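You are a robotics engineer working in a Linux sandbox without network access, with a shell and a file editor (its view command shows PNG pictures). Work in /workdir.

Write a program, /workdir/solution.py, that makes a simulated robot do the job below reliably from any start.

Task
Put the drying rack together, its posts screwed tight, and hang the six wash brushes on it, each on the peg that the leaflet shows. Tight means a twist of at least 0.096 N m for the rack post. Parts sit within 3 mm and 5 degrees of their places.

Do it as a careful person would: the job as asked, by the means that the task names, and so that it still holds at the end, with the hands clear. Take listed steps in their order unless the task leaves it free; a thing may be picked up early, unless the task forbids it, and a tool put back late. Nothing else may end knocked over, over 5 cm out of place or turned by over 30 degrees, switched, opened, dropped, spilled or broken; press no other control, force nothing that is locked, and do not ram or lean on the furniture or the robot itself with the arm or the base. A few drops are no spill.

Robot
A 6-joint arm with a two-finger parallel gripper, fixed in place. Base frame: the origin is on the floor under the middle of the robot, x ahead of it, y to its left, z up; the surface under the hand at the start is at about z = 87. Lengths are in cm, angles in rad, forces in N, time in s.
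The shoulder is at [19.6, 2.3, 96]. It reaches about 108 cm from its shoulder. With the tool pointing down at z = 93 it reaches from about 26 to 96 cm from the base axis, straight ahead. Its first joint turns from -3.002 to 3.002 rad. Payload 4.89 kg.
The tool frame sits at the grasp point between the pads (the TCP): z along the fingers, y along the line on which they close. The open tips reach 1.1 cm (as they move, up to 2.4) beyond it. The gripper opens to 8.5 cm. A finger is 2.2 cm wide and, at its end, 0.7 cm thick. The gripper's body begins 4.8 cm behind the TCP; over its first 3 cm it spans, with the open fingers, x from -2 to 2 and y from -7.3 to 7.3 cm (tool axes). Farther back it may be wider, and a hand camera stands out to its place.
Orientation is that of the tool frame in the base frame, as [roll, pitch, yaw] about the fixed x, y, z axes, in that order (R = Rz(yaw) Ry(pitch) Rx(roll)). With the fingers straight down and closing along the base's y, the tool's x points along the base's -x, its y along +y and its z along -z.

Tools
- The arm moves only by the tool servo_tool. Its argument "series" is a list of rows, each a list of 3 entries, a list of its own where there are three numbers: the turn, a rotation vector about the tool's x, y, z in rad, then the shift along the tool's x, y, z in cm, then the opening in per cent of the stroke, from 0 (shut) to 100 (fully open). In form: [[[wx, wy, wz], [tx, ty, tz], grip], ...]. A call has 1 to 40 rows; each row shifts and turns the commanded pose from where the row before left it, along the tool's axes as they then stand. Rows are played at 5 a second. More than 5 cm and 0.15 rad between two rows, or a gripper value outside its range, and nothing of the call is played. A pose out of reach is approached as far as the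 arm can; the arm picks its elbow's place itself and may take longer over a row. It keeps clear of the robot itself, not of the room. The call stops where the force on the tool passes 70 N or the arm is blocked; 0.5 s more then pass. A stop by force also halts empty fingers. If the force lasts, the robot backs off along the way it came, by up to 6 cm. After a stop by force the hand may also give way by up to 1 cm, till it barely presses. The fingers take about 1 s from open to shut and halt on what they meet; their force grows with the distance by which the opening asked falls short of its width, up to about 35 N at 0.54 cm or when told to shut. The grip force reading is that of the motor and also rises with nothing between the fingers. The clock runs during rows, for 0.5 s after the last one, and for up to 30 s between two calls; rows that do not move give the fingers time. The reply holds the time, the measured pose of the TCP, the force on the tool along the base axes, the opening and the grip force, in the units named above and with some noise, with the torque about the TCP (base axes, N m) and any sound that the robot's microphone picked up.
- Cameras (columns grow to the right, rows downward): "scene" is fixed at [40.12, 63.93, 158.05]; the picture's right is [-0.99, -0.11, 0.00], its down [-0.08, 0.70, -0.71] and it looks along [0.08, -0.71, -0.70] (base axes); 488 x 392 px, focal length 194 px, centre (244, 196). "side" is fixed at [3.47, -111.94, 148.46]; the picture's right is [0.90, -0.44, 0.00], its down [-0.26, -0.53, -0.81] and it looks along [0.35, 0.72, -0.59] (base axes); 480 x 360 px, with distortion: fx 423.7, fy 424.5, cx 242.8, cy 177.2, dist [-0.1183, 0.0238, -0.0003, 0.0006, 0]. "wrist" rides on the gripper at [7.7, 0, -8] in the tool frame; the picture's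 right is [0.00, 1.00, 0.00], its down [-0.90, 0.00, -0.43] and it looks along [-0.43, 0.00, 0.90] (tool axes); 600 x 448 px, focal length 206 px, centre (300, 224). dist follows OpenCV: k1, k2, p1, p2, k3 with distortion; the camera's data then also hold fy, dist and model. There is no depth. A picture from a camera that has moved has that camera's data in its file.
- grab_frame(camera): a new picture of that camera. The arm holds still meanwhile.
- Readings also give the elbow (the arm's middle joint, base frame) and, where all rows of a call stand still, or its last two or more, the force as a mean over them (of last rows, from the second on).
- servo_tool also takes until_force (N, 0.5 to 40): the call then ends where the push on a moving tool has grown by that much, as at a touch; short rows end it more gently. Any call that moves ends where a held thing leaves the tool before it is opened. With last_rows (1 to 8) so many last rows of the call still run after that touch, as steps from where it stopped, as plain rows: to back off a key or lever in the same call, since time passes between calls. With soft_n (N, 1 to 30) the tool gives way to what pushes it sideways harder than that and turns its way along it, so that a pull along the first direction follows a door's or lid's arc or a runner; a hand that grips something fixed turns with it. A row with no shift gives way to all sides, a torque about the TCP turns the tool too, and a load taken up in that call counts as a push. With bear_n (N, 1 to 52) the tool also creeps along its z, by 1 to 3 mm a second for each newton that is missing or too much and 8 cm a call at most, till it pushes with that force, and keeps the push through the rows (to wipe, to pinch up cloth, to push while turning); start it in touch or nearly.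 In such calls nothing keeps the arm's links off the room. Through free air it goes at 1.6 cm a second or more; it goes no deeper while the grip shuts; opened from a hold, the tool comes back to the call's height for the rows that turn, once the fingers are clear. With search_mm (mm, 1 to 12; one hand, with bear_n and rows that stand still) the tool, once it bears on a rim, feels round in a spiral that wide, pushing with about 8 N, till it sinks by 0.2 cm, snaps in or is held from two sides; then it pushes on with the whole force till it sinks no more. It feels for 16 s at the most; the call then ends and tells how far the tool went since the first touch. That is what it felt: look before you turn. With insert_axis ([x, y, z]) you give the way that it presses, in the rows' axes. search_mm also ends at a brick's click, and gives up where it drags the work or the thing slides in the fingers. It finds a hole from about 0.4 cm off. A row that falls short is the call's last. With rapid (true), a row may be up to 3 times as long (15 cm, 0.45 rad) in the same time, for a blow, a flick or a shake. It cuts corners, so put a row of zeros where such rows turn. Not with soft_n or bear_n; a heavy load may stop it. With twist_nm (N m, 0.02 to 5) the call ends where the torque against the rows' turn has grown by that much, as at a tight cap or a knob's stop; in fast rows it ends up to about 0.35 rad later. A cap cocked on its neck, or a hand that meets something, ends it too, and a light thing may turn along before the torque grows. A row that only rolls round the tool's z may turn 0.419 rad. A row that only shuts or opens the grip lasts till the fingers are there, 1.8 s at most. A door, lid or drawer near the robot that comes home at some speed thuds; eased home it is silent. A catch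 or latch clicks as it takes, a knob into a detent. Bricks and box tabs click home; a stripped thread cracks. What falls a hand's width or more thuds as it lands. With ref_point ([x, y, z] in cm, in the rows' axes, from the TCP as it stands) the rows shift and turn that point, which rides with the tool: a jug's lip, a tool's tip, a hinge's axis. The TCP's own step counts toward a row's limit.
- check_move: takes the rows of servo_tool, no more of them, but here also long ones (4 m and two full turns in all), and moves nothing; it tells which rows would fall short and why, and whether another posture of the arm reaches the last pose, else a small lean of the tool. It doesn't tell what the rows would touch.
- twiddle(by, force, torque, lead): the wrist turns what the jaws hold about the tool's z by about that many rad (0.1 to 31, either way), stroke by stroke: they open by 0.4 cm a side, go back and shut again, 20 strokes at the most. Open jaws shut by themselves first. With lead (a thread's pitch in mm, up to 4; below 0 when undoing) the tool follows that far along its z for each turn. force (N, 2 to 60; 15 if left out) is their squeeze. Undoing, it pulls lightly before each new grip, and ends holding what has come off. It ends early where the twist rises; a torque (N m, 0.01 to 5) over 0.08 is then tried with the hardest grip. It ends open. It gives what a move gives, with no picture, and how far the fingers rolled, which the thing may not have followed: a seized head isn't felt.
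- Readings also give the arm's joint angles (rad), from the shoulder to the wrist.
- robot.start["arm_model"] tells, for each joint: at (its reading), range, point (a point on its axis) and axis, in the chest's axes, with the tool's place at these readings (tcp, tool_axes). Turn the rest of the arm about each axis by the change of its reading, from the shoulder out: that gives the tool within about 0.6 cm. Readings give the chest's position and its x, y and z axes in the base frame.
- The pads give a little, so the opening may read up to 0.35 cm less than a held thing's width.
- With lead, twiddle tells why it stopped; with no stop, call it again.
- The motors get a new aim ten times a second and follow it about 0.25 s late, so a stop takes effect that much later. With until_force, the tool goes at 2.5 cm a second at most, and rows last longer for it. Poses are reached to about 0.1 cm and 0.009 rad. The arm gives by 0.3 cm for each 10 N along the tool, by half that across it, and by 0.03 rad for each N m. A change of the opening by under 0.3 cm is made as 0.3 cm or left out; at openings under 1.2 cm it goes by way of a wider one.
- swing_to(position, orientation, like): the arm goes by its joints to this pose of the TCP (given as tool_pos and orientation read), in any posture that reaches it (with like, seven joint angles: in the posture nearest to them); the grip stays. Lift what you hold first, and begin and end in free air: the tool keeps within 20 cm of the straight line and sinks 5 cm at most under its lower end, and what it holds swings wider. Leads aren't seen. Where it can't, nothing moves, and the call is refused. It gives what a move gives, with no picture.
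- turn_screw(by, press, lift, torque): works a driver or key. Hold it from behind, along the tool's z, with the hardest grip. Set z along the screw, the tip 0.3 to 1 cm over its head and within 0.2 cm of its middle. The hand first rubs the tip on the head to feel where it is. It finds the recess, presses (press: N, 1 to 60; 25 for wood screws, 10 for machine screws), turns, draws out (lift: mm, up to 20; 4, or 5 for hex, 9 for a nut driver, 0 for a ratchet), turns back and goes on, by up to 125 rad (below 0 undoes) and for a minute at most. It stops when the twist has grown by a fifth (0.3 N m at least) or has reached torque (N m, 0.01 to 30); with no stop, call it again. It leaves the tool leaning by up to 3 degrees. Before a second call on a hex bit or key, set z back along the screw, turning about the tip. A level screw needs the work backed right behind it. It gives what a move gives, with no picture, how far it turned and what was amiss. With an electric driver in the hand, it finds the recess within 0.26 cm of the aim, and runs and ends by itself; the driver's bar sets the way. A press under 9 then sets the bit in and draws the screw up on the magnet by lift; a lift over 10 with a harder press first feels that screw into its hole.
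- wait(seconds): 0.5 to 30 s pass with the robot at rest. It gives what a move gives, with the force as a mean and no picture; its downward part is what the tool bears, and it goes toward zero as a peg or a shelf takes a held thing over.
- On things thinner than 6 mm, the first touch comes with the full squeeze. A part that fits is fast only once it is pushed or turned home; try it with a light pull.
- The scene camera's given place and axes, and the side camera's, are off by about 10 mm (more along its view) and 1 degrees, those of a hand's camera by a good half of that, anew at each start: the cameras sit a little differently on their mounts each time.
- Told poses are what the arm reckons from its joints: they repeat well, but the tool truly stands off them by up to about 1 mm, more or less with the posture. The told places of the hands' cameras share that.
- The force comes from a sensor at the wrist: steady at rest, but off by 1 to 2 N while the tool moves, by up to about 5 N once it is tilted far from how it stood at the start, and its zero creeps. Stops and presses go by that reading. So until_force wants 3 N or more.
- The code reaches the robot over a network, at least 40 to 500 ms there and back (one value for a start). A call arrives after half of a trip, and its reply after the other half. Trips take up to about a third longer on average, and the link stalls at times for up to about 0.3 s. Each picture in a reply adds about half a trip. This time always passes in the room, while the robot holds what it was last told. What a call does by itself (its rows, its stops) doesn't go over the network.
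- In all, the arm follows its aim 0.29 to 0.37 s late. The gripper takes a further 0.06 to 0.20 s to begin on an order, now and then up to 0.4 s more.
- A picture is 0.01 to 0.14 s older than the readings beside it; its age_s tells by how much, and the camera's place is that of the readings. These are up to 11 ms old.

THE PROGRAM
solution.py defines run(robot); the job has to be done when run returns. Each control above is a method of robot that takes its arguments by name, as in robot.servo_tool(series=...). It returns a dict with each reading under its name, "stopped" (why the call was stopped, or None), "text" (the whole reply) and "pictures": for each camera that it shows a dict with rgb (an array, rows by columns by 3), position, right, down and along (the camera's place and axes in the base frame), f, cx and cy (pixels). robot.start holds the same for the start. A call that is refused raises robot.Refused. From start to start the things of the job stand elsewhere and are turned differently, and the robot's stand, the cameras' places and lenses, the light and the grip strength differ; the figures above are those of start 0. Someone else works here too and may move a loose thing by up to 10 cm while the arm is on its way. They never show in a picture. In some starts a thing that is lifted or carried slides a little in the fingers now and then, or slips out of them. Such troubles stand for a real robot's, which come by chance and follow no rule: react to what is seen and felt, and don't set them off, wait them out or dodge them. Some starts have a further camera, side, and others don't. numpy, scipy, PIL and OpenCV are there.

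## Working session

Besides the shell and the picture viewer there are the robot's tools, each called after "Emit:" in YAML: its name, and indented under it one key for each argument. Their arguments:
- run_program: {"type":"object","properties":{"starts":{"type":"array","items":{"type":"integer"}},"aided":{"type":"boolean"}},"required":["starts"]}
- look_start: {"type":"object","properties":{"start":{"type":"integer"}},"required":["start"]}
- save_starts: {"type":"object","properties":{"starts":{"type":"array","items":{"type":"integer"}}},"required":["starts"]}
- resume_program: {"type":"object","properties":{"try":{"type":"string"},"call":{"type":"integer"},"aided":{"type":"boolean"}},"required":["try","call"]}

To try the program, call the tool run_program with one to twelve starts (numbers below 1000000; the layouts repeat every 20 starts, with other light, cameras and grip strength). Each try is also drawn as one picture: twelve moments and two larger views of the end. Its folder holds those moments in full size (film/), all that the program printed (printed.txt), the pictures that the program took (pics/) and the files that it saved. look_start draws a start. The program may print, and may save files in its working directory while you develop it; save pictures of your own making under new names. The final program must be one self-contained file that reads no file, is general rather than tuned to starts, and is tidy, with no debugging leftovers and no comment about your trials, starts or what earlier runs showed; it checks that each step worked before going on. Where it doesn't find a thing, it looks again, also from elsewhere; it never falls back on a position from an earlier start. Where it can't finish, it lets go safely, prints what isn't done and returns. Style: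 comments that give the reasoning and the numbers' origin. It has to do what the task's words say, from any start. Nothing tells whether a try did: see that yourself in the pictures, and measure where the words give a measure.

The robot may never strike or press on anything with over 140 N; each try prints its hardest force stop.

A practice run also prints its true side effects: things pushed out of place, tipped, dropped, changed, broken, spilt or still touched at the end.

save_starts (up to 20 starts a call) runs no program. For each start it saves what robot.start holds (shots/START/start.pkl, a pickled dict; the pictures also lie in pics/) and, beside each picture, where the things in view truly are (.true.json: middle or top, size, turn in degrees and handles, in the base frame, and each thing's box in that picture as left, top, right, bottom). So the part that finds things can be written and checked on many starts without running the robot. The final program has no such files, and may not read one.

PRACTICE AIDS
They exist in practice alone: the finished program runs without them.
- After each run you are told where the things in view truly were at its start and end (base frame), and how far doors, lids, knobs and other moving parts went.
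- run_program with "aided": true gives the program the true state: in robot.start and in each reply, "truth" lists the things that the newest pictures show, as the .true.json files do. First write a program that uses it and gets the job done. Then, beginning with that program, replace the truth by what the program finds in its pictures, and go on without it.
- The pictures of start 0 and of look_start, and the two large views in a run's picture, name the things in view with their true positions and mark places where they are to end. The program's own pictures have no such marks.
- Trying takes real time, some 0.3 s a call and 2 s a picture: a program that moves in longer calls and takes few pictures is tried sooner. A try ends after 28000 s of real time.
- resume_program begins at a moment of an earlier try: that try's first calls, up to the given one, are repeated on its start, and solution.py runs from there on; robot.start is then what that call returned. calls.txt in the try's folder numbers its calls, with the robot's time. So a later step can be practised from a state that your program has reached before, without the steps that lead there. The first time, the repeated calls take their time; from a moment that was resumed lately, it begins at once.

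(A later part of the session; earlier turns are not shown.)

View /workdir/my/s.png

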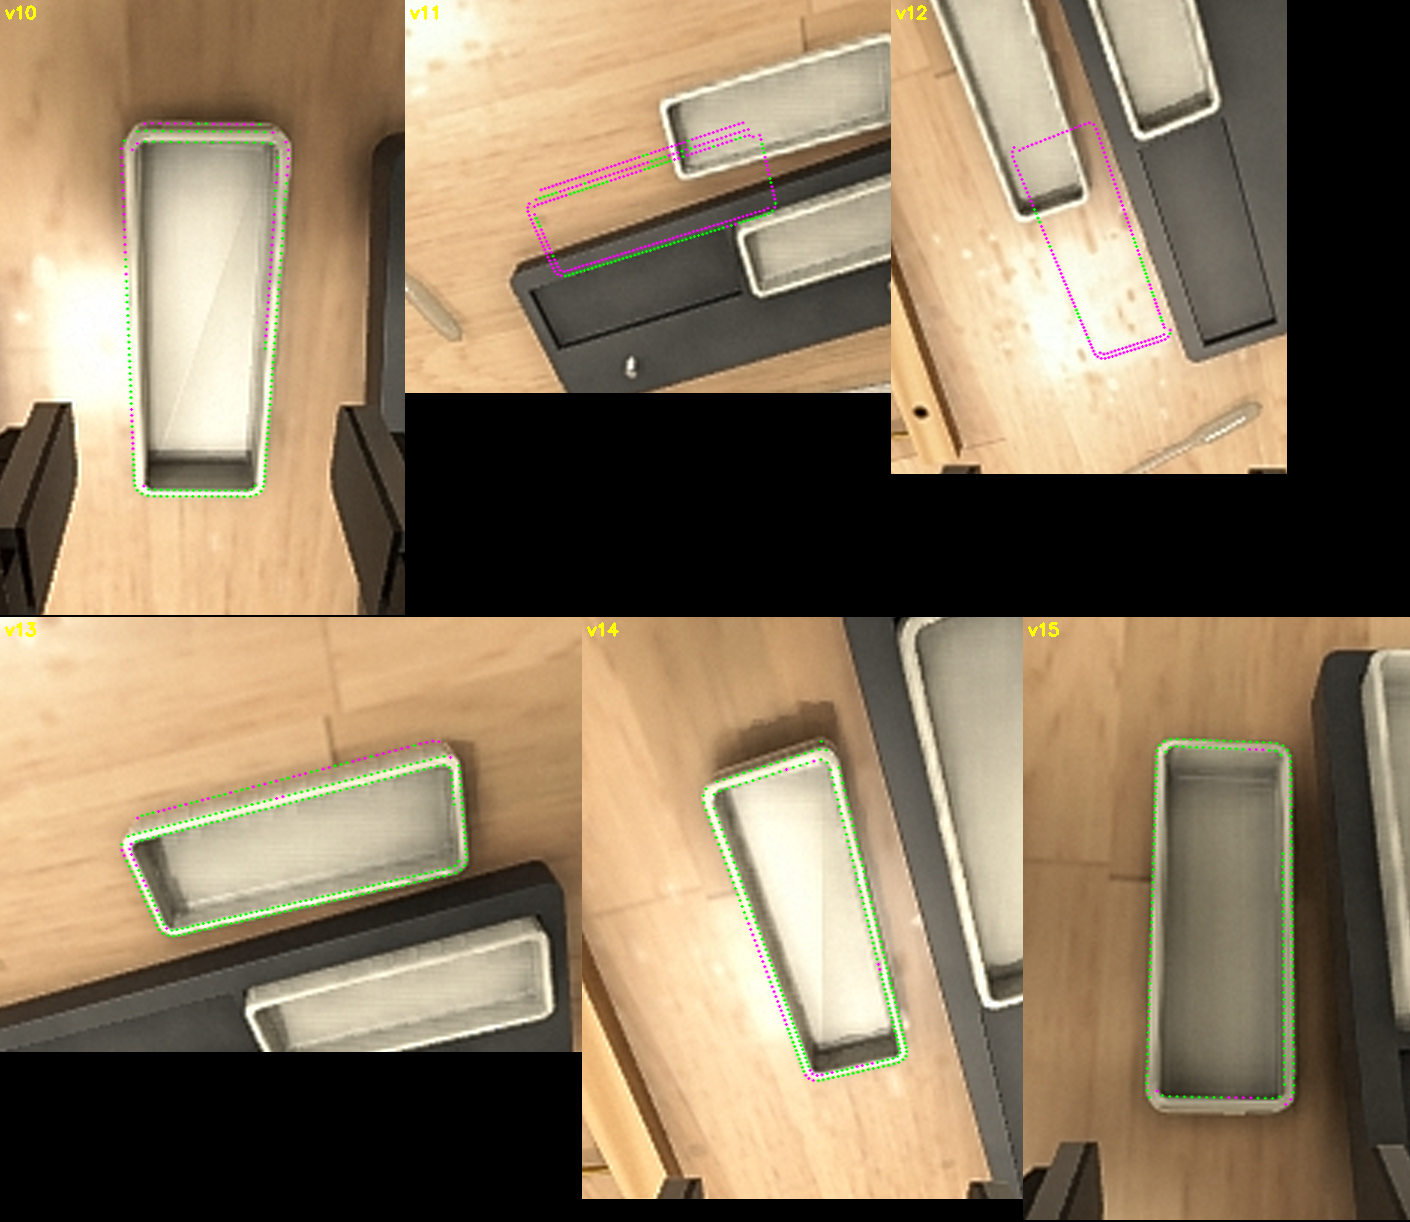

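```bash
cd /workdir && cat src/g_job.py
```

```text
# ---------------------------------------------------------------------------------------------
# Handling: taking a thing, bringing it to its seat, and letting go.
# ---------------------------------------------------------------------------------------------
class Handler(Bench):
    """A berth is a list of poses that a thing is to go through, the last being its seat."""

    def drawn_back(self, T, distance):
        """The pose drawn back along the fingers. Where the arm is too short for that, the hand leans."""
        back = T @ shift(z=-distance)
        for away in (0.0, 0.1, 0.2):
            leaning = pose(back[:3, 3]) @ self.outward(back[:3, 3], away) @ pose(turn=back[:3, :3])
            q = self.arm.chain.joints(leaning)
            if q is not None and q[2] > 0.4:
                break
        return leaning

    def free_grips(self, thing, T, grips):
        """The grips that the hand can take on a thing at T; tight ones come last."""
        grips = [grip for grip in grips if (T @ grip.T)[2, 2] < -0.6]  # from above, within 53 degrees
        rooms = {width: self.room(thing, width=width, loaded=False) for width in {grip.opening for grip in grips}}
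        gaps = [min(rooms[grip.opening].gap(T @ grip.T, self.drawn_back(T @ grip.T, grip.clear)), 0.4) for grip in grips]
        return [grips[k] for k in np.argsort(np.negative(gaps), kind="stable") if gaps[k] > 0.12]

    def rough_grips(self, thing):
        """Grips from above, all along a flat thing, however it lies."""
        part, frame, grips = thing.part, level(0, 0, self.table, heading(thing.T)), []
        places = part.edges.place
        for along, deep in itertools.product(part.middle[0] + 1.9 * np.array([0, 1, -1, 2, -2, 3, -3]), (True, False)):
            piece = apply(inv(frame) @ thing.T, places[np.abs(places[:, 0] - along) < 1.1])  # what the pads cover
            if np.abs(along - part.middle[0]) < np.ptp(places[:, 0]) / 2 - 0.8:
                (x, y, z), (_, width, height) = (piece.min(0) + piece.max(0)) / 2, np.ptp(piece, axis=0)
                tips = (x, y, max(z - 0.25 - deep * min(height / 2, 1.0), 0.13))
                grips += [Grip(tips, width, round(width + 1.2, 1), lean, flip, frame=inv(thing.T) @ frame, rough=True)
                          for lean in (*LEANS, 0.7, -0.7) for flip in FLIPS]
        return grips

    def berth_for(self, thing, grip, hold, berths, reserve=0.0):
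        """The first of the berths at which the hand has room to bring the thing and to draw back."""
        room = self.room(thing, width=grip.opening, loaded=False)
        room.reserve = reserve
        for k, berth in enumerate(berths):
            hands = [T @ hold for T in berth]
            if room.gap(*hands, self.drawn_back(hands[-1], grip.clear)) > reserve:
                return k
        return None

    def serving(self, thing, grips, berths):
        """The grips that serve at a berth; first those that leave play for a slide in the fingers."""
        return (grip for reserve in (0.1, 0.02) for grip in grips
                if self.berth_for(thing, grip, grip.T, berths, reserve) is not None)

    def take(self, thing, berths, grips=None):
        """Grip a thing, if possible in a way that serves at a berth, after a last close look."""
        name, free = thing.part.name, self.free_grips(thing, thing.T, grips or thing.part.grips)
        free.sort(key=thing.tried.count)
        rough = self.free_grips(thing, thing.T, self.rough_grips(thing)) if thing in self.flat else []
        choice = [*self.serving(thing, free, berths), *free, *rough]
        for grip in sorted(choice, key=lambda grip: sum(norm(grip.place - place) < 1.1 for place in thing.missed)):
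            if abs(self.arm.width - grip.opening) > 0.25:
                self.arm.fingers(grip.opening)
            way = self.way_to(self.drawn_back(thing.T @ grip.T, grip.clear))
            if way:
                break
        else:
            thing.lost = True
            raise Trouble("the fingers can't get at the %s" % name)
        self.arm.go(*way)
        found = self.measure(thing, thing.T, [self.snap()], IN_PLANE)
        if not found.good:
            thing.lost = True
            raise Trouble("the %s is not where it was" % name)
        self.settle(thing, found.T)
        at = thing.T @ grip.T
        thing.tried.append(grip)
        thing.missed.append(grip.place)
        if self.room(thing, width=grip.opening).gap(at) < 0.05:
            raise Trouble("the %s lies too close to something for this grip" % name)
        thing.lost, thing.tight = True, False  # until it is in the hand: a failed grip may shift it
        self.arm.go(self.drawn_back(at, grip.clear - 1.0), stride=1.0)
        if self.arm.feel(at, 6.0, stride=0.5) and apart(self.arm.T, at) > 0.3:
            raise Trouble("the fingers met something %.1f cm before the %s" % (apart(self.arm.T, at), name))
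        self.shut_hand(thing, grip)

    def shut_hand(self, thing, grip):
        width = self.arm.fingers(grip.shut)
        if grip.rough and width > 0.3:
            grip.width = width
        if abs(width - grip.width) > 0.35:
            self.arm.fingers(grip.opening)
            raise Trouble("the fingers shut to %.1f cm on the %s" % (width, thing.part.name))
        self.held, self.grip, self.hold = thing, grip, inv(thing.T) @ self.arm.T
        thing.lost, thing.seat, thing.missed = False, None, []

    def lift(self, height):
        self.arm.go(raised(self.arm.aim, height), stride=0.7)

    def open_hand(self):
        self.held.T, self.held.lost, self.held = self.arm.T @ inv(self.hold), True, None
        self.arm.fingers(self.grip.opening)

    def let_go(self):
        self.open_hand()
        self.arm.go(self.drawn_back(self.arm.aim, self.grip.clear), stride=1.0)

    def regard_held(self, view):
        """See how the thing sits in the fingers: it can slide along the pads and turn between them."""
        doubts = [(0.15, 0.06, 0.05, 0.006, 0.015, 0.01)]
        doubts += [(far, 0.1, far, 0.015, 0.2 * far, 0.02) for far in (0.5, 1.2, 2.5)]
        found = self.follow(self.held, view.hand @ inv(self.hold), [view], doubts, self.hold @ shift(z=1.5))
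        if found.score < 0.4:
            name = self.held.part.name
            self.set_down()
            raise Trouble("the %s can't be made out in the fingers" % name)
        self.held.T, self.hold = found.T, inv(found.T) @ view.hand

    def regard_host(self, host, views):
        """See where the base or the rail is now. True if it is seen."""
        base, rail = self.base, self.rail
        if host is base:
            found = self.follow(base, base.T, views, [(far, 0, 0, 0.08 * far) for far in (0.08, 0.3, 1.0)])
            if found.good:
                self.settle(base, found.T)
            return found.good
        # The whole rack tells where its rail is, even if the fingers hide that. The rail itself
        # tells how far the brushes have tipped it over the front of the posts' shoulders.
        rack, edge = self.measure(base, base.T, views, (0.2, 0.2, 0.1, 0.004, 0.004, 0.01), RAIL_SEAT), shift(y=-0.9)
        found = self.measure(rail, rack.T @ rail.seat, views, (0.03, 0.03, 0.02, 0.02, 0.001, 0.002), edge)
        if rack.good or found.good:
            tipped = np.clip(step_between(rack.T @ RAIL_SEAT, found.T)[3], 0, 0.08)
            rail.T, rail.seat = found.T, RAIL_SEAT @ edge @ spin(X, tipped) @ inv(edge)
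        return rack.good or found.good

    def bring(self, thing, host, seats, stand_offs, lift, low_over=None):
        """Bring a thing to the last stand-off before one of its seats on the host, and return that
        seat. At each stand-off one view shows both the thing and the host, so that the errors of
        the camera and of the arm cancel."""
        def berths():
            return [[host.T @ shift(*offset) @ seat for offset in [*stand_offs, (0, 0, 0)]] for seat in seats]

        if not self.held:
            self.take(thing, berths())
            self.lift(lift)
        k = None if self.grip.rough else self.berth_for(thing, self.grip, self.hold, berths())
        if k is None:
            self.set_down(lambda T: any(self.serving(thing, self.free_grips(thing, T, thing.part.grips), berths())))
            raise Trouble("the %s has to be taken another way" % thing.part.name)
        if low_over is not None and (self.arm.T @ inv(self.hold))[2, 3] < self.table + 6:
            # Carry it low over the table, and raise it only in front of the rack.
            via = self.base.T @ low_over @ self.hold
            if self.room().gap(via) > 0.5 and self.way_to(via):
                self.travel(via)
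        last = len(stand_offs) - 1
        for stage in [*range(last + 1), last, last]:
            self.travel(berths()[k][stage] @ self.hold)
            view = self.snap()
            self.regard_held(view)
            if not self.regard_host(host, [view]):
                self.base.lost = True
                raise Trouble("the %s is not where it was" % host.part.name)
            error = step_between(berths()[k][stage], thing.T)
            if stage == last and norm(error[:3]) < 0.25 and norm(error[3:]) < 0.03:
                break
        self.arm.go(berths()[k][last] @ self.hold, stride=0.5)
        # The arm's least turn, 0.009 rad, moves a post's foot by 0.13 cm: make up for it by a shift.
        for _ in range(2):
            error = np.array(stand_offs[last]) - self.offset(host, seats[k])
            if norm(error) > 0.07:
                self.arm.go(pose(host.T[:3, :3] @ error) @ self.arm.aim)
        return seats[k]

    def offset(self, host, seat):
        """Where the held thing is, from its seat, in the host's axes."""
        return (inv(host.T) @ self.arm.T @ inv(self.hold))[:3, 3] - seat[:3, 3]

    def lower(self, seat, enough):
        """Lower the held thing onto its seat on the base, by feel. If it stops higher than `enough`
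        it bears on a rim: then rub it round in small circles till it drops in, or take it up again."""
        start, high = self.arm.aim, self.offset(self.base, seat)[2]
        bottom = raised(start, -high - 0.5)
        for radius in (0.0, 0.2, 0.35):  # friction takes 0.1 cm off each
            if radius:
                pressed = raised(start, self.arm.T[2, 3] - start[2, 3] - 0.17)  # the arm gives this much at 5 N
                self.arm.play([shift(x, y) @ pressed for x, y in circle(0, 0, radius)[::2]] + [pressed])
            self.arm.feel(bottom, 9.0, stride=0.2)
            high = self.offset(self.base, seat)[2]
            if high < enough:
                return
        self.arm.go(start, stride=0.5)
        raise Trouble("the %s stopped %.1f cm over its seat" % (self.held.part.name, high))

    def set_down(self, serves=lambda T: True):
        """Lay the held thing on a free patch of table, if possible in a pose that serves."""
        part, rough, room = self.held.part, self.grip.rough, self.room(width=self.grip.opening)
        poses = [self.desk @ level(x, y, 0, yaw + np.pi / 2) @ pose(-apply(rest, part.middle) * (1, 1, 0)) @ rest
                 for rest in (part.rests[0], np.eye(4)) for y in (-13, -17, -10, -20)
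                 for x in (0, -5, 5, -10, 10) for yaw in ROUND]
        rolled = spin(X, np.arctan2(*self.held.T[2, 1:3]) if rough else 0.0)  # the fingers stay upright
        hands = [(T, room.grounded(T @ rolled @ self.hold, self.table + 0.1)) for T in poses]
        roomy = [(T, hand) for T, hand in hands if hand[2, 2] < -0.6
                 and room.gap(hand, raised(hand, 3), hand @ shift(z=-5)) > (3.0 if rough else 1.2)]
        for _, hand in itertools.chain((pair for pair in roomy if serves(pair[0])), roomy):
            way = self.way_to(raised(hand, 3))
            if way:
                self.arm.go(*way)
                self.arm.feel(raised(hand, -1.5), 4.0)
                return self.ease_over() if rough and self.arm.width < part.height + 0.3 else self.let_go()
        raise Trouble("there is no room to lay the %s down" % part.name)

    def ease_over(self):
        """Let go of a thing that stands on edge, and tip it onto its flat side with one finger.
        That finger rises as it pushes, or the thing would only slide along."""
        thing = self.held
        self.open_hand()
        start = self.room().grounded(self.arm.aim, self.table + thing.part.height + 0.15)
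        push = (self.grip.opening / 2 + thing.part.height + 0.3) * (0.4 * Z - unit(thing.T[:3, 2] * (1, 1, 0)))
        self.arm.go(start, pose(push) @ start, pose(push + 4 * Z) @ start, stride=0.4)

    def recover(self):
        """After trouble: note if the held thing is gone, and bring empty fingers clear."""
        self.arm.aim = self.arm.T.copy()
        if self.held and (self.arm.emptied or self.arm.width < self.grip.width - 0.35):
            self.open_hand()
        room, back = self.room(), self.drawn_back(self.arm.aim, 5.0)
        if not self.held and room.gap(self.arm.aim) < 1.0 and room.gaps(back)[0] is not None:
            self.arm.play(self.arm.route([back], stride=1.0))

    def empty_hand(self):
        """Put down what the hand still holds: on a free patch, or else on whatever lies below it."""
        try:
            if self.held:
                self.set_down()
        except Trouble:
            self.recover()
            if self.held:
                self.arm.feel(raised(self.arm.aim, self.table - self.arm.aim[2, 3]), 4.0, stride=0.5)
                self.let_go()


# ---------------------------------------------------------------------------------------------
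# The job.
# ---------------------------------------------------------------------------------------------
TWIST = 0.15  # N m: half as much again as is asked, since the wrist's reading is off by up to 0.03
CARRY = 2.6  # cm: the base just passes over the loose parts, and can't tip or fall far


class Job(Handler):
    def know(self, thing):
        """Make sure of the base's place, and of this thing's."""
        for one in (self.base, thing):
            if one.lost:
                self.find(one)

    def seated(self, thing, place, slack):
        """Whether a thing, where it was last seen, is in this place; if so, that is noted."""
        if thing.seat is None and thing is not self.held and not thing.lost:
            if thing.part.astray(thing.T, place) < slack:
                thing.seat = inv(self.base.T) @ place
        return thing.seat is not None

    def confirm(self, thing, host, seat, views, slack, doubt=IN_PLANE):
        """Check in these views that a thing that was just let go is on its seat on the host."""
        self.settle(thing, host.T @ seat)  # there it would hide some of the host
        self.regard_host(host, views)
        found = self.measure(thing, host.T @ seat, views, doubt)
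        thing.T, thing.lost = found.T, not found.good
        if not self.seated(thing, host.T @ seat, slack):
            thing.lost = True
            raise Trouble("the %s is not seen in its place" % thing.part.name)

    # The base.

    def shortfall(self, T):
        """By how much the farther stud of a base at T is out of reach for a hand that points down
        and brings the post."""
        chain = self.arm.chain
        far = max(norm(apply(T, (*stud, 0))[:2] - chain.foot[:2]) for stud in STUDS)
        return far - chain.radius(self.table + STUD_TOP + 1.0 + POST.grips[0].T[2, 3])

    def workable(self, T):
        """Whether, with the base at T, the hand would get at the dishes and the rail, and then,
        with the rack built, at the brushes."""
        def grips(thing):
            return self.free_grips(thing, thing.T, thing.part.grips)

        places = [thing.T for thing in self.things]
        self.settle(self.base, T)
        fine = all(thing.seat is not None or thing.lost or len(grips(thing)) > 3 for thing in (*self.dishes, self.rail))
        for thing, seat in zip((*self.dishes, *self.posts, self.rail), (*DISH_SEATS, *POST_SEATS, RAIL_SEAT)):
            thing.T = T @ seat
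        fine = fine and all(brush.lost or any(self.serving(brush, grips(brush), [[self.rail.T @ seat]]))
                            for brush, seat in zip(self.brushes, BRUSH_SEATS))
        for thing, place in zip(self.things, places):
            thing.T = place
        return fine

    def best_stand(self, sliding):
        """The nearest place for the base where it faces the front, leaves room for the fingers
        round the other things, and has its studs in reach. If it is to slide, the way must be free."""
        now, room = inv(self.desk) @ self.base.T, self.room(self.base, loaded=False)

        def gap(T):
            return room.distances(frame_points(BASE.blocks(self.desk @ T)[:1]))[3:].min()

        def cost(T):
            return (apart(T, now) + 10 * abs(np.sin(heading(T) - heading(now)))
                    + 20 * max(self.shortfall(self.desk @ T) + 0.6, 0) + 6 * max(2.2 - gap(T), 0))

        # The leaflet may stand askew by a quarter: the more to a side, the more to the front.
        stands = [level(x, y, 0, yaw) for x in np.arange(-10, 11.0) for y in np.arange(-14, 0.1, 0.5)
                  for yaw in np.arange(-3, 4) * 0.1 if y <= -0.25 * abs(x) - 12.2 * abs(yaw) - 0.4]
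        least = min(0.7, gap(now)) - 0.1
        for T in sorted(stands, key=cost):
            between = [now @ nudge(step_between(now, T) * s) for s in np.linspace(0, 1, 8)[1:-1]] if sliding else []
            if gap(T) > 0.7 and all(gap(step) > least for step in between) and self.workable(self.desk @ T):
                return self.desk @ T
        return self.desk

    def turn_base(self):
        """The brushes can't be hung from the leaflet's side, so the recesses must face the front."""
        base = self.base
        self.know(base)
        if not self.held and base.T[2, 3] < self.table + 0.35 and base.T[:3, 1] @ self.desk[:3, 1] > 0.94:
            return
        goal = self.best_stand(False)
        if not self.held:
            self.take(base, [[raised(goal, CARRY), goal]])
        # It is turned in front of its place, clear of the leaflet, the way round that the wrist
        # allows. It can tip in the fingers, so it is looked at, and levelled, stage by stage.
        start, (x, y, _) = self.on_table(self.arm.T @ inv(self.hold)), apply(self.desk, (0, -7.5, 0))
        yaws = [heading(T @ inv(self.hold)) for T in self.arm.way(start @ self.hold, goal @ self.hold, swing=1.1)]
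        for T in [start, *(level(x, y, self.table, yaw) for yaw in [heading(start), *yaws]), goal]:
            for _ in range(2):
                self.arm.go(raised(T, CARRY) @ self.hold, stride=1.0, swing=0.08)
                self.regard_held(self.snap())
                if lean(base.T) < 0.04:
                    break
        self.arm.go(raised(goal, CARRY) @ self.hold, stride=1.0)
        self.arm.feel(raised(goal, -0.6) @ self.hold, 12.0)  # the base weighs 10 N
        self.leave_base()

    def draw_base(self):
        """Slide the base, with its dishes, nearer if a stud is out of reach."""
        base = self.base
        for _ in range(3):
            if self.held:
                self.leave_base()
            self.know(base)
            if self.shortfall(base.T) < 0.5 or any(post.tight for post in self.posts):
                return
            goal = self.best_stand(True)
            if self.shortfall(goal) > self.shortfall(base.T) - 0.5:
                return
            self.take(base, [[goal]], FILLED_BASE_GRIPS)
            self.arm.feel(goal @ self.hold, 30.0, stride=0.5)
            self.leave_base()

    def leave_base(self):
        base = self.base
        self.let_go()
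        self.settle(base, self.on_table(base.T))
        if not self.regard_host(base, self.look(base.middle, 20, (0, 0.8, -0.8))):
            base.lost = True
            raise Trouble("the base is not where it was put")

    # The parts, in the leaflet's order.

    def put_dish(self, k):
        dish, seat = self.dishes[k], DISH_SEATS[k]
        self.know(dish)
        if self.seated(dish, self.base.T @ seat, 0.3):
            return
        seats = sorted((seat, seat @ spin(Z, np.pi)), key=lambda T: -(self.base.T @ T)[:3, 0] @ dish.T[:3, 0])
        # Over its recess the dish hides that recess's ends, so the first look is from in front of it.
        self.lower(self.bring(dish, self.base, seats, [(0, -4.5, 2.0), (0, 0, 1.6)], 2.0), 0.3)
        self.let_go()
        self.confirm(dish, self.base, seat, [self.snap()], 0.3)

    def put_post(self, k):
        post, seat = self.posts[k], POST_SEATS[k]
        self.know(post)
        if post.tight and self.seated(post, self.base.T @ seat, 0.3):
            return
        # Before it is screwed, the post rests 0.45 cm over its seat; on top of the stud, 1.25 cm.
        if self.held or POST.astray(post.T, self.base.T @ raised(seat, 0.3)) > 1.2:
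            seats = [seat @ spin(Z, turn - np.pi / 2) for turn in ROUND]
            self.lower(self.bring(post, self.base, seats, [(0, 0, 2.2)], 3.0), 0.85)
            if lean(self.arm.T @ DOWN) > 0.04:
                self.let_go()
                raise Trouble("the post stands on its stud, and has to be taken from above")
        else:
            self.take(post, [], POST.grips[:len(ROUND)])
        self.screw(post, self.base.T @ seat)
        views = self.look(apply(post.T, (0, 0, 10)), 24, (0.5, -0.5, 0, 1.0, -1.0), -0.6)
        self.confirm(post, self.base, seat, views, 0.3, (0.4, 0, 0, 0))

    def screw(self, post, stud):
        """Centre the hand over the stud, and turn the post that it holds there until it is tight."""
        post.T, post.lost, self.held = stud, True, None
        self.arm.fingers(2.8)
        self.arm.go(level(*stud[:2, 3], self.arm.aim[2, 3], heading(self.arm.aim)) @ DOWN, stride=0.5)
        for _ in range(2):  # the thread has four turns of 1 mm, and a call rolls three
            self.arm.adopt(self.robot.twiddle(by=31, force=25, torque=TWIST, lead=1.0))
            post.tight = "torque asked" in self.arm.stopped
            if post.tight:
                break
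        self.arm.fingers(3.6)
        self.arm.go(self.drawn_back(self.arm.aim, stud[2, 3] + POST_TOP + 3.8 - self.arm.aim[2, 3]), stride=1.0)
        if not post.tight:
            raise Trouble("the post does not come tight")

    def put_rail(self):
        rail, seat = self.rail, RAIL_SEAT
        self.know(rail)
        if self.seated(rail, self.base.T @ seat, 0.3):
            return
        self.bring(rail, self.base, [seat], [(0, -4.0, 2.8), (0, 0, 2.8)], 2.0, shift(0, -11, 2.5))
        self.lower(seat, 0.3)
        # The holes' play lets the brushes tip the rail by up to 5 degrees, unless it already bears
        # on the pins from behind. So draw it forward by that play, 0.13 cm, before letting go.
        here, forward = self.arm.T, pose(-0.15 * self.base.T[:3, 1])
        self.arm.go(raised(here, 0.25), forward @ raised(here, 0.25), forward @ raised(here, 0.03), stride=0.1)
        self.let_go()
        self.confirm(rail, self.base, seat, [self.snap()], 0.3)

    def hang_brush(self, k):
        brush, rail, seat = self.brushes[k], self.rail, BRUSH_SEATS[k]
        hung = raised(seat, -EYE_PLAY)
        self.know(brush)
        if self.seated(brush, rail.T @ hung, 0.7):
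            return
        self.bring(brush, rail, [seat], [(0, -3.6, 0), (0, -2.5, 0)], 2.0, level(PEGS[k] / 2, -7.0, 3.0, np.pi / 2))
        start = self.arm.aim
        self.arm.feel(pose(-self.offset(rail, seat)[1] * rail.T[:3, 1]) @ start, 3.0, stride=0.2)
        if self.offset(rail, seat)[1] < -0.3:
            self.arm.go(start, stride=0.5)
            raise Trouble("the %s met the peg's knob" % brush.part.name)
        self.arm.go(raised(self.arm.aim, 0.07 - EYE_PLAY), stride=0.1)
        here = self.arm.aim
        beyond = self.leave_brush(brush, hung)
        if abs(beyond) > 0.2:  # take it again, and move it most of that way: the measure has its error, too
            there = pose(-0.8 * beyond * rail.T[:3, 1]) @ here
            self.arm.go(here, stride=0.7)
            self.shut_hand(brush, self.grip)
            self.arm.go(raised(here, 0.25), raised(there, 0.25), raised(there, 0.07), stride=0.1)
            self.leave_brush(brush, hung)

    def leave_brush(self, brush, seat):
        """Let go, and return how far beyond its seat the brush's handle is. Once the peg has
        fixed its height, one view tells that to 0.1 cm."""
        self.let_go()
        self.confirm(brush, self.rail, seat, [self.snap()], 0.7, (0.4, 0.05, 0.04, 0.1))
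        return apply(inv(self.rail.T) @ brush.T, (-3, 0, 0))[1] - seat[1, 3]

    def inspect(self):
        """Look the rack over from two sides, with the hand well clear of it. What is not seen in
        its place is to be done again."""
        target = apply(self.base.T, (0, 0, 11))
        front = self.from_front(target)
        views = sum((self.look(target, 27, front + side * np.array([1, 0.5, 1.6, 0]), -0.6) for side in (0.45, -0.45)), [])
        self.regard_host(self.base, views)
        for thing in self.things:
            if thing.seat is not None:
                fits = [self.measure(thing, thing.T, [view], (0.3, 0.2, 0.03, 0.03)) for view in views]
                there = [found.good and thing.part.astray(found.T, thing.T) < 0.8 for found in fits if found.count > 60]
                if there and not any(there):
                    thing.seat, thing.lost = None, True

    def attempt(self, name, step, *details):
        """Try a step until it works. Each try begins with what is known by then."""
        for count in range(10):
            try:
                if count:
                    self.recover()
                if count % 4 == 3 and self.held not in (None, self.base):
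                    self.set_down()  # to take it afresh, in another way
                step(*details)
                return True
            except (Trouble, self.robot.Refused, np.linalg.LinAlgError) as trouble:
                print("%s: %s" % (name, trouble))
                if isinstance(trouble, Missing):
                    break
        return False

    def assemble(self):
        """Go through the leaflet's steps. Only a brush can be left out without harm to the rest."""
        frame = [("turn the base", self.turn_base), ("left dish", self.put_dish, 0), ("right dish", self.put_dish, 1),
                 ("draw the base near", self.draw_base), ("right post", self.put_post, 1),
                 ("left post", self.put_post, 0), ("rail", self.put_rail)]
        for step in frame + [(part.name, self.hang_brush, k) for k, part in enumerate(BRUSHES)]:
            if not self.attempt(*step):
                self.attempt("let go", self.empty_hand)
                if step in frame:
                    return

    def work(self):
        parts = [*self.dishes, *self.posts, self.rail, *self.brushes]
        if self.attempt("find the desk", self.find_desk) and self.attempt("survey", self.survey):
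            for _ in range(3):
                self.assemble()
                self.attempt("inspect", self.inspect)
                if all(thing.seat is not None for thing in parts):
                    break
        missing = [thing.part.name for thing in parts if thing.seat is None]
        print("Not in place: %s." % ", ".join(missing) if missing else "The rack is built, and the brushes hang on it.")


def run(robot):
    Job(robot).work()
```

```bash
cd /workdir && cat src/e_room.py src/d_parts.py
```

```text
# ---------------------------------------------------------------------------------------------
# Keeping clear: the arm is a set of spheres, what stands about is a set of boxes.
# ---------------------------------------------------------------------------------------------
# The robot's own camera mast and its head, triangulated in pictures of the scene camera. The
# mast is 4 cm thick, and the arm refuses to come within 1.5 cm of it.
MAST = [block((-13.2, -20.4, 80), (-6.2, -13.4, 160)), block((-11, -21, 151), (3, -7, 162))]
PAST_MAST = -1.78  # rad: with the first joint over this, the elbow passes beside the mast


def hand_spheres(width):
    """Rows of x, y, z and radius, in the tool's axes: fingers, links, body and camera."""
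    half, tip = width / 2, tip_reach(width)
    finger = [(x, half + 0.4, tip - back, 0.42) for x in (-0.75, 0, 0.75) for back in (0.38, 1.2)]
    finger += [(0, half + 1.0, tip - 2.6, 1.2), (0, half + 1.5, tip - 4.5, 1.8),
               (0, half / 2 + 3.0, -4.6, 2.2), (0, 4.3, -7.0, 2.5)]
    body = [(0, 0, -7.6, 3.0), (0, 0, -11.0, 4.2), (0, 0, -15.0, 4.2), (0, 0, -19.0, 4.5),
            (8.3, 0, -9.3, 2.9), (5.0, 0, -11.5, 2.2)]
    return np.vstack([finger, np.multiply(finger, (1, -1, 1, 1)), body])


def frame_points(blocks):
    """Spheres of no size over the boxes' edges and faces: they stand for a part that moves."""
    points = np.vstack([apply(middle, box(*[np.linspace(-h, h, 2 + int(2 * h / 1.7)) for h in half]))
                        for middle, half in blocks])
    return np.c_[points, np.zeros(len(points))]


class Room:
    """Gaps between the arm, with what it holds, and a set of boxes, the first being the table."""

    MARGIN = 1.2  # cm: rows cut corners, and the boxes' places are known only so well

    def __init__(self, arm, blocks, load=None, width=None):
        self.arm = arm
        self.reserve = 0.0  # rad that the joints keep in hand, beyond the least
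        blocks = blocks + MAST
        self.into = np.array([inv(middle) for middle, _ in blocks])
        self.half = np.array([half for _, half in blocks])
        self.hand = hand_spheres(arm.width if width is None else width)
        if load is not None:
            self.hand = np.vstack([self.hand, load])

    def distances(self, spheres):
        """The gap from each box to the nearest of these spheres."""
        out = np.abs(spheres[:, :3] @ self.into[:, :3, :3].transpose(0, 2, 1)
                     + self.into[:, None, :3, 3]) - self.half[:, None]
        return (norm(np.maximum(out, 0), axis=2) + np.minimum(out.max(2), 0) - spheres[:, 3]).min(1)

    def grounded(self, T, z):
        """The pose moved up or down till the lowest point of the hand and its load is at height z."""
        return shift(z=z - (apply(T, self.hand[:, :3])[:, 2] - self.hand[:, 3]).min()) @ T

    def gaps(self, T):
        """The gap to each box and the joint angles; None for a pose that the arm can't take, or
        only with its elbow or its wrist all but straight."""
        q = self.arm.chain.joints(T)
        if q is None or min(self.arm.chain.spare(q) - 0.03, q[2] - 0.28, abs(np.sin(q[4])) - 0.15) < self.reserve:
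            return None, None
        hand = np.c_[apply(T, self.hand[:, :3]), self.hand[:, 3]]
        return self.distances(np.vstack([hand, self.arm.chain.spheres(T, q)])), q

    def gap(self, *poses):
        """The least gap at these poses; far below zero if one of them is out of reach. The table
        is known to within 0.1 cm, so any gap to it counts as ample."""
        least = np.inf
        for T in poses:
            gaps = self.gaps(T)[0]
            if gaps is None or gaps[0] < 0:
                return -100.0
            least = min(least, gaps[1:].min())
        return least

    def passes(self, start, goal, least):
        last = self.arm.chain.joints(start)
        for T in self.arm.way(start, goal, stride=1.2, swing=0.08):
            gaps, q = self.gaps(T)
            if gaps is None or (gaps < least).any() or (last is not None and np.abs(q - last).max() > 0.5):
                return False
            last = q
        return True

    def path(self, start, goal, heights, stations):
        """The shortest clear way: straight, or backing off, rising and passing by a station."""
        here, there = self.gaps(start)[0], self.gaps(goal)[0]
        if there is None or there.min() < -0.1:
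            return None
        # The hand may leave, or come to, a box that is nearer than the margin, but no nearer.
        least = np.minimum(self.MARGIN, there if here is None else np.minimum(here, there)) - 0.15

        def raised(T, z):
            return pose((T[0, 3], T[1, 3], max(T[2, 3], z)), T[:3, :3])

        ways = []
        for z, back, fore in itertools.product([0, *heights], (0, 6), (0, 6)):
            leave, come = start @ shift(z=-back), goal @ shift(z=-fore)
            a, b = raised(leave, z), raised(come, z)
            middles = [[], [pose(a[:3, 3], b[:3, :3])], [pose(b[:3, 3], a[:3, :3])]]
            for x, y in stations:
                spot = (x, y, max(a[2, 3], b[2, 3]))
                middles.append([pose(spot, a[:3, :3]), pose(spot, b[:3, :3])])
            ways += [[start, leave, a, *middle, b, come, goal] for middle in middles]
        ways = [[start] + [b for a, b in zip(way, way[1:]) if not np.allclose(a, b)] for way in ways]
        ways.sort(key=lambda way: sum(apart(a, b) + 2.0 for a, b in zip(way, way[1:])))
        known = {}

        def clear(a, b):
            key = a.tobytes() + b.tobytes()
            if key not in known:
                known[key] = self.passes(a, b, least)
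            return known[key]

        return next((way[1:] or [goal] for way in ways if all(map(clear, way, way[1:]))), None)


def hand_turn(side, tilt=0.0):
    """Fingers down with the camera toward the heading `side`, then tipped toward the camera."""
    return spin(Z, side) @ spin(Y, -tilt) @ DOWN


def gaze(mount, target, turn, distance):
    """The tool's pose that shows the target 15 degrees over the picture's middle, off the fingers."""
    sight = apply(mount, distance * np.array([0, -np.sin(0.26), np.cos(0.26)]))
    return pose(np.asarray(target) - turn[:3, :3] @ sight, turn[:3, :3])


# ---------------------------------------------------------------------------------------------
# The parts. Sizes were measured in close pictures of them, in cm.
# ---------------------------------------------------------------------------------------------
WHITE = np.array([0.3, -0.15, 0.16])  # its tone, less that of the table


class Part:
    """What a kind of thing looks like, the boxes that it fills, and how it may be held.

    `paint` are points on its plain faces and `tint` is their tone less the table's. `rests` are
    the ways in which it lies on the table, the best first. `even` says that half a turn about z leaves it the
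    same. `grain` is the step, in cm, of a search for it.
    """

    def __init__(self, name, edges, boxes, paint, tint, grips=(), rests=(np.eye(4),), even=False, grain=0.25):
        self.name, self.edges, self.boxes = name, Edges(edges), boxes
        self.paint, self.tint = np.array(paint, float), np.array(tint)
        self.grips, self.rests, self.even, self.grain = grips, rests, even, grain
        self.middle = (np.min(boxes, axis=(0, 1)) + np.max(boxes, axis=(0, 1))) / 2
        self.height = np.ptp(boxes, axis=(0, 1))[2]

    def likeness(self, tones):
        """Shade changes brightness by a half, and glare takes a tone a good part of the way to white."""
        spread = np.r_[0.5, np.full(2, 0.07 + 0.25 * norm(self.tint[1:]))]
        tints = (self.tint, self.tint + 0.3 * (WHITE - self.tint))
        return np.exp(-0.5 * np.minimum(*((((tones - tint) / spread) ** 2).sum(-1) for tint in tints)))

    def astray(self, A, B):
        """How far the part at pose A is from filling its place at pose B."""
        return norm(apply(A, self.paint)[:, None] - apply(B, self.paint), axis=2).min(1).max()

    def blocks(self, T):
        return [block(low, high, T) for low, high in self.boxes]


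class Grip:
    """The tool's pose T in a part's axes, with the widths that go with it.

    In `frame` the fingers close along y, lean about y and reach down to the point `low`. They
    come open by `opening` from `clear` cm away, and then are told the width `shut`. A `rough`
    grip may roll the part as it shuts, so it only serves to lay that part down properly.
    """

    def __init__(self, low, width, opening, lean=0.0, flip=0.0, shut=0.0, clear=5.0, frame=np.eye(4), rough=False):
        tips = shift(*low) @ shift(z=1.1 * abs(np.sin(lean)))
        self.place = apply(frame, low)
        self.T = frame @ tips @ spin(Y, lean) @ spin(Z, flip) @ DOWN @ shift(z=-tip_reach(width))
        self.width, self.opening, self.shut, self.clear, self.rough = width, opening, shut, clear, rough


FLIPS = (0.0, np.pi)  # the camera to one side or the other
LEANS = (0.0, 0.35, -0.35)  # leaning gains 7 cm of reach
ROUND = np.radians([0, 30, -30, 60, -60, 90, -90, 120, -120, 150, -150, 180])

# Base: origin under its middle, x to the right as seen from the front, y toward the studs. It
# is wider than the gripper opens, so it is held by the wall between its recesses, as near to its
# middle as the fingers fit; once the dishes are in, their end walls are pinched with it.
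BASE_TOP, STUD_TOP, RECESS_FLOOR = 2.0, 3.2, 1.3
STUDS = ((-7.6, 2.4), (7.6, 2.4))
RECESSES = ((-5.8, -1.7), (5.8, -1.7))
BASE = Part(
    "base",
    np.vstack([prism(oblong(24.4, 9.8, 0.62), 0.4, BASE_TOP, pitch=0.3)]  # it stands on feet
              + [outline(oblong(11.16, 4.14, 0, x, y)[::-1], BASE_TOP, side=0.8, pitch=0.3) for x, y in RECESSES]
              + [rod((x, y, BASE_TOP + 0.1), (x, y, STUD_TOP - 0.2), 0.22, pitch=0.1) for x, y in STUDS]),
    [((-12.2, -4.9, 0), (12.2, 4.9, BASE_TOP))] + [((x - 0.25, y - 0.25, BASE_TOP), (x + 0.25, y + 0.25, STUD_TOP)) for x, y in STUDS],
    box(np.linspace(-11, 11, 23), (1.0, 1.6, 3.2, 4.2, -4.3), (BASE_TOP,)), (-0.6, -0.17, 0.21),
    [Grip((-0.97, 0, RECESS_FLOOR + 0.12), 0.44, 2.5, flip=flip, clear=4.0, frame=spin(Z, np.pi / 2)) for flip in FLIPS],
    grain=0.4)
FILLED_BASE_GRIPS = [Grip((-1.7, 0, RECESS_FLOOR + 0.5), 0.9, 2.8, lean, flip, clear=4.0, frame=spin(Z, np.pi / 2))
                     for lean in (0, 0.2, -0.2) for flip in FLIPS]

# Dish: origin under its middle, x along it. The tips stay above the recess's 0.7 cm deep wall.
DISH_TOP = 1.7
DISH = Part(
    "dish",
    np.vstack([outline(oblong(11.0, 4.0, 0.5), DISH_TOP, side=1.4), outline(oblong(10.9, 3.9, 0.5), 0.05, -1, side=1.4),
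               outline(oblong(10.5, 3.5, 0.28)[::-1], DISH_TOP, side=1.4)]),
    [((-5.5, -2, 0), (5.5, 2, DISH_TOP))],
    box(np.linspace(-4.5, 4.5, 13), (-1, 0, 1), (1.0,)), (0.3, -0.16, 0.18),
    [Grip((x, 0, 0.9), 4.0, 5.4, lean, flip, shut=3.6) for x in (0, 2.5, -2.5) for lean in LEANS for flip in FLIPS],
    [np.eye(4), shift(z=2.0) @ spin(X, np.pi / 2)], even=True, grain=0.2)

# Post: origin in the middle of its foot, z up to the brass pin. Standing, it is taken from above,
# as deep as its pin allows; lying, it is taken from the side, with the camera toward its foot.
POST_SHOULDER, POST_TOP = 16.8, 18.8
POST = Part(
    "post",
    np.vstack([rod((0, 0, 1.5), (0, 0, POST_SHOULDER - 0.2), 0.99),
               outline(circle(0, 0, 0.95), POST_SHOULDER, side=3, pitch=0.15),
               outline(circle(0, 0, 1.0), 1.3, 0, side=3, pitch=0.07),  # where the wood meets the brass foot
               outline(circle(0, 0, 0.92), 0, -1, side=3, pitch=0.15),
               rod((0, 0, POST_SHOULDER + 0.2), (0, 0, POST_TOP - 0.4), 0.38, pitch=0.1),
               outline(circle(0, 0, 0.26), POST_TOP, side=1, pitch=0.1)]),
    [((-0.95, -0.95, 0), (0.95, 0.95, POST_SHOULDER)), ((-0.38, -0.38, POST_SHOULDER), (0.38, 0.38, POST_TOP))],
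    box((0,), (0,), np.linspace(1, 16, 31)), (-0.2, 0.07, -0.15),
    [Grip((0, 0, POST_SHOULDER - 4.2), 2.0, 3.6, flip=flip, clear=7.2) for flip in ROUND]
    + [Grip((x, 0, -0.8), 2.0, 3.4, lean, np.pi, frame=spin(Y, -np.pi / 2)) for x in (12, 9, 15) for lean in (0.35, 0.6, 0.1)],
    [shift(z=1.0) @ spin(Y, np.pi / 2)])

# Holder: a slab with two pins, on which the posts stand at first.
HOLDER_TOP = 1.2
HOLDER = Part(
    "holder", prism(oblong(12.0, 5.6), 0, HOLDER_TOP),
    [((-6, -2.8, 0), (6, 2.8, HOLDER_TOP)), ((-3.5, -0.3, 0), (3.5, 0.3, 2.3))],
    box(np.linspace(-5.3, 5.3, 11), (-2, 2), (HOLDER_TOP,)), (-0.85, 0.155, -0.1), even=True, grain=0.3)

# Rail: origin under the middle of the bar, x along it, the pegs pointing to -y. A finger fits
# between two pegs.
RAIL_TOP, RAIL_HALF, PEG_HEIGHT, PEG_LENGTH = 1.6, 1.2, 0.8, 3.1
PEGS = [(k - 2.5) * 3.8 for k in range(6)]
PEG = np.vstack([rod((0, 0, 0.3), (0, 0, 2.5), 0.19), rod((0, 0, 2.75), (0, 0, 3.07), 0.29, 0.12, pitch=0.1),
                 outline(circle(0, 0, 0.29), 2.73, side=0.5, pitch=0.12)])
RAIL = Part(
    "rail",
    np.vstack([prism(oblong(23.0, 2 * RAIL_HALF), 0.02, RAIL_TOP)]
              + [outline(circle(x, 0, 0.46), RAIL_TOP, pitch=0.1) for x, _ in STUDS]
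              + [moved(shift(x, -RAIL_HALF, PEG_HEIGHT) @ spin(X, np.pi / 2), PEG) for x in PEGS]),
    [((-11.5, -RAIL_HALF, 0), (11.5, RAIL_HALF, RAIL_TOP))]
    + [((x - 0.2, -RAIL_HALF - PEG_LENGTH, 0.6), (x + 0.2, -RAIL_HALF, 1.0)) for x in PEGS],
    box(np.linspace(-6, 6, 13), (-0.6, 0, 0.6), (RAIL_TOP,)), (0.14, 0.01, -0.06),
    [Grip((x, 0, 0.28), 2.4, 4.0, lean, flip) for x in (0, 3.8, -3.8) for lean in (0, 0.25, -0.25) for flip in FLIPS],
    [np.eye(4), shift(z=RAIL_HALF) @ spin(X, -np.pi / 2)])

# Brush: origin in the middle of its eye, x from the bristles to the eye, z through the flat side.
# At first the brushes lie across the two bars of a rest.
BRUSH_HALF, EYE_RADIUS, ON_REST = 0.33, 0.51, 1.55
REST_BARS = [((x - 0.5, -2.2, -ON_REST), (x + 0.5, 2.2, -0.35)) for x in (-1.15, -9.65)]


def brush(colour, width, length, tint):
    end, half = 0.94 - length, width / 2
    root, ferrule = end + 2.78, end + 4.62
    flank = np.array([(ferrule, half - 0.03), (ferrule + 0.55, half - 0.03), (ferrule + 2.05, 0.63),
                      (-4.5, 0.685), (-2.05, 0.59), (-0.52, 0.72)])
    handle = np.vstack([flank * (1, -1), arc(0, 0, 0.87, -2.2, 2.2)[1:-1], flank[::-1]])
    bristles = [(root, half - 0.04), (end, half - 0.06), (end, 0.06 - half), (root, 0.04 - half)]
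    edges = [prism(handle, -BRUSH_HALF, BRUSH_HALF, closed=False, pitch=0.15),
             prism(circle(0, 0, EYE_RADIUS)[::-1], -BRUSH_HALF, BRUSH_HALF, pitch=0.08),
             outline(bristles, 0.1, closed=False)]
    for turn in (np.eye(4), spin(X, np.pi)):  # the ferrule's ends on each face and flank, and the handle's end
        edges += [moved(turn, outline([(x, -half), (x, half)], 0.31, closed=False)) for x in (root, ferrule)]
        edges += [moved(turn @ spin(X, np.pi / 2), outline([(x, -0.27), (x, 0.27)], y, closed=False, pitch=0.1))
                  for x, y in ((root, half), (ferrule, half), (0.87, 0))]
    boxes = [((ferrule + 1.3, -0.7, -BRUSH_HALF), (0.9, 0.7, BRUSH_HALF)),
             ((end, -half, -BRUSH_HALF), (ferrule + 1.3, half, BRUSH_HALF))]
    # The handle's belly is gripped with a lean: hanging it, the hand then points a little down,
    # which keeps the wrist off its straight, singular posture. On the table the tips go less deep.
    grips = [Grip((x, 0, low), 1.37, 2.7, lean) for x in (-4.5, -3.0) for low in (-0.88, -0.2) for lean in (0.35, 0.5, 0.2, 0.65)]
    grips += [Grip((x, 0, -0.2), 1.37, 2.7, lean, flip) for x in (-4.5, -2.2) for lean in (0, -0.35, 0.35) for flip in FLIPS]
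    return Part(colour + " brush", np.vstack(edges), boxes, box(np.linspace(ferrule + 0.5, -1, 20), (-0.25, 0.25), (0,)),
                tint, grips, [shift(z=BRUSH_HALF), shift(z=1.0) @ spin(X, np.pi / 2)])


# In the order in which the leaflet shows them on the pegs, from left to right: widest first.
BRUSHES = [brush("red", 3.4, 15.1, (-0.75, 1.05, 0.02)), brush("yellow", 3.0, 14.7, (-0.42, 0.04, -1.4)),
           brush("green", 2.6, 14.3, (-0.6, -0.78, -0.26)), brush("blue", 2.2, 13.9, (-0.58, -0.67, 0.78)),
           brush("white", 1.8, 13.5, (0.3, -0.14, 0.14)), brush("black", 1.4, 13.1, (-1.15, -0.11, 0.16))]

# Seats in the base's axes.
DISH_SEATS = [shift(x, y, RECESS_FLOOR) for x, y in RECESSES]
POST_SEATS = [shift(x, y, BASE_TOP) for x, y in STUDS]
RAIL_SEAT = shift(0, STUDS[0][1], BASE_TOP + POST_SHOULDER)
# Seats in the rail's axes: eye up, flat side to the front, and half way along the peg, as in the
# leaflet. The brushes' weight tips the rail, which swings them back a little: hence the 0.05 cm.
BRUSH_SEATS = [pose((x, -RAIL_HALF - PEG_LENGTH / 2 - 0.05, PEG_HEIGHT), np.c_[Z, -X, -Y]) for x in PEGS]
EYE_PLAY = 0.3  # cm by which a brush's eye hangs below the middle of its peg
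```

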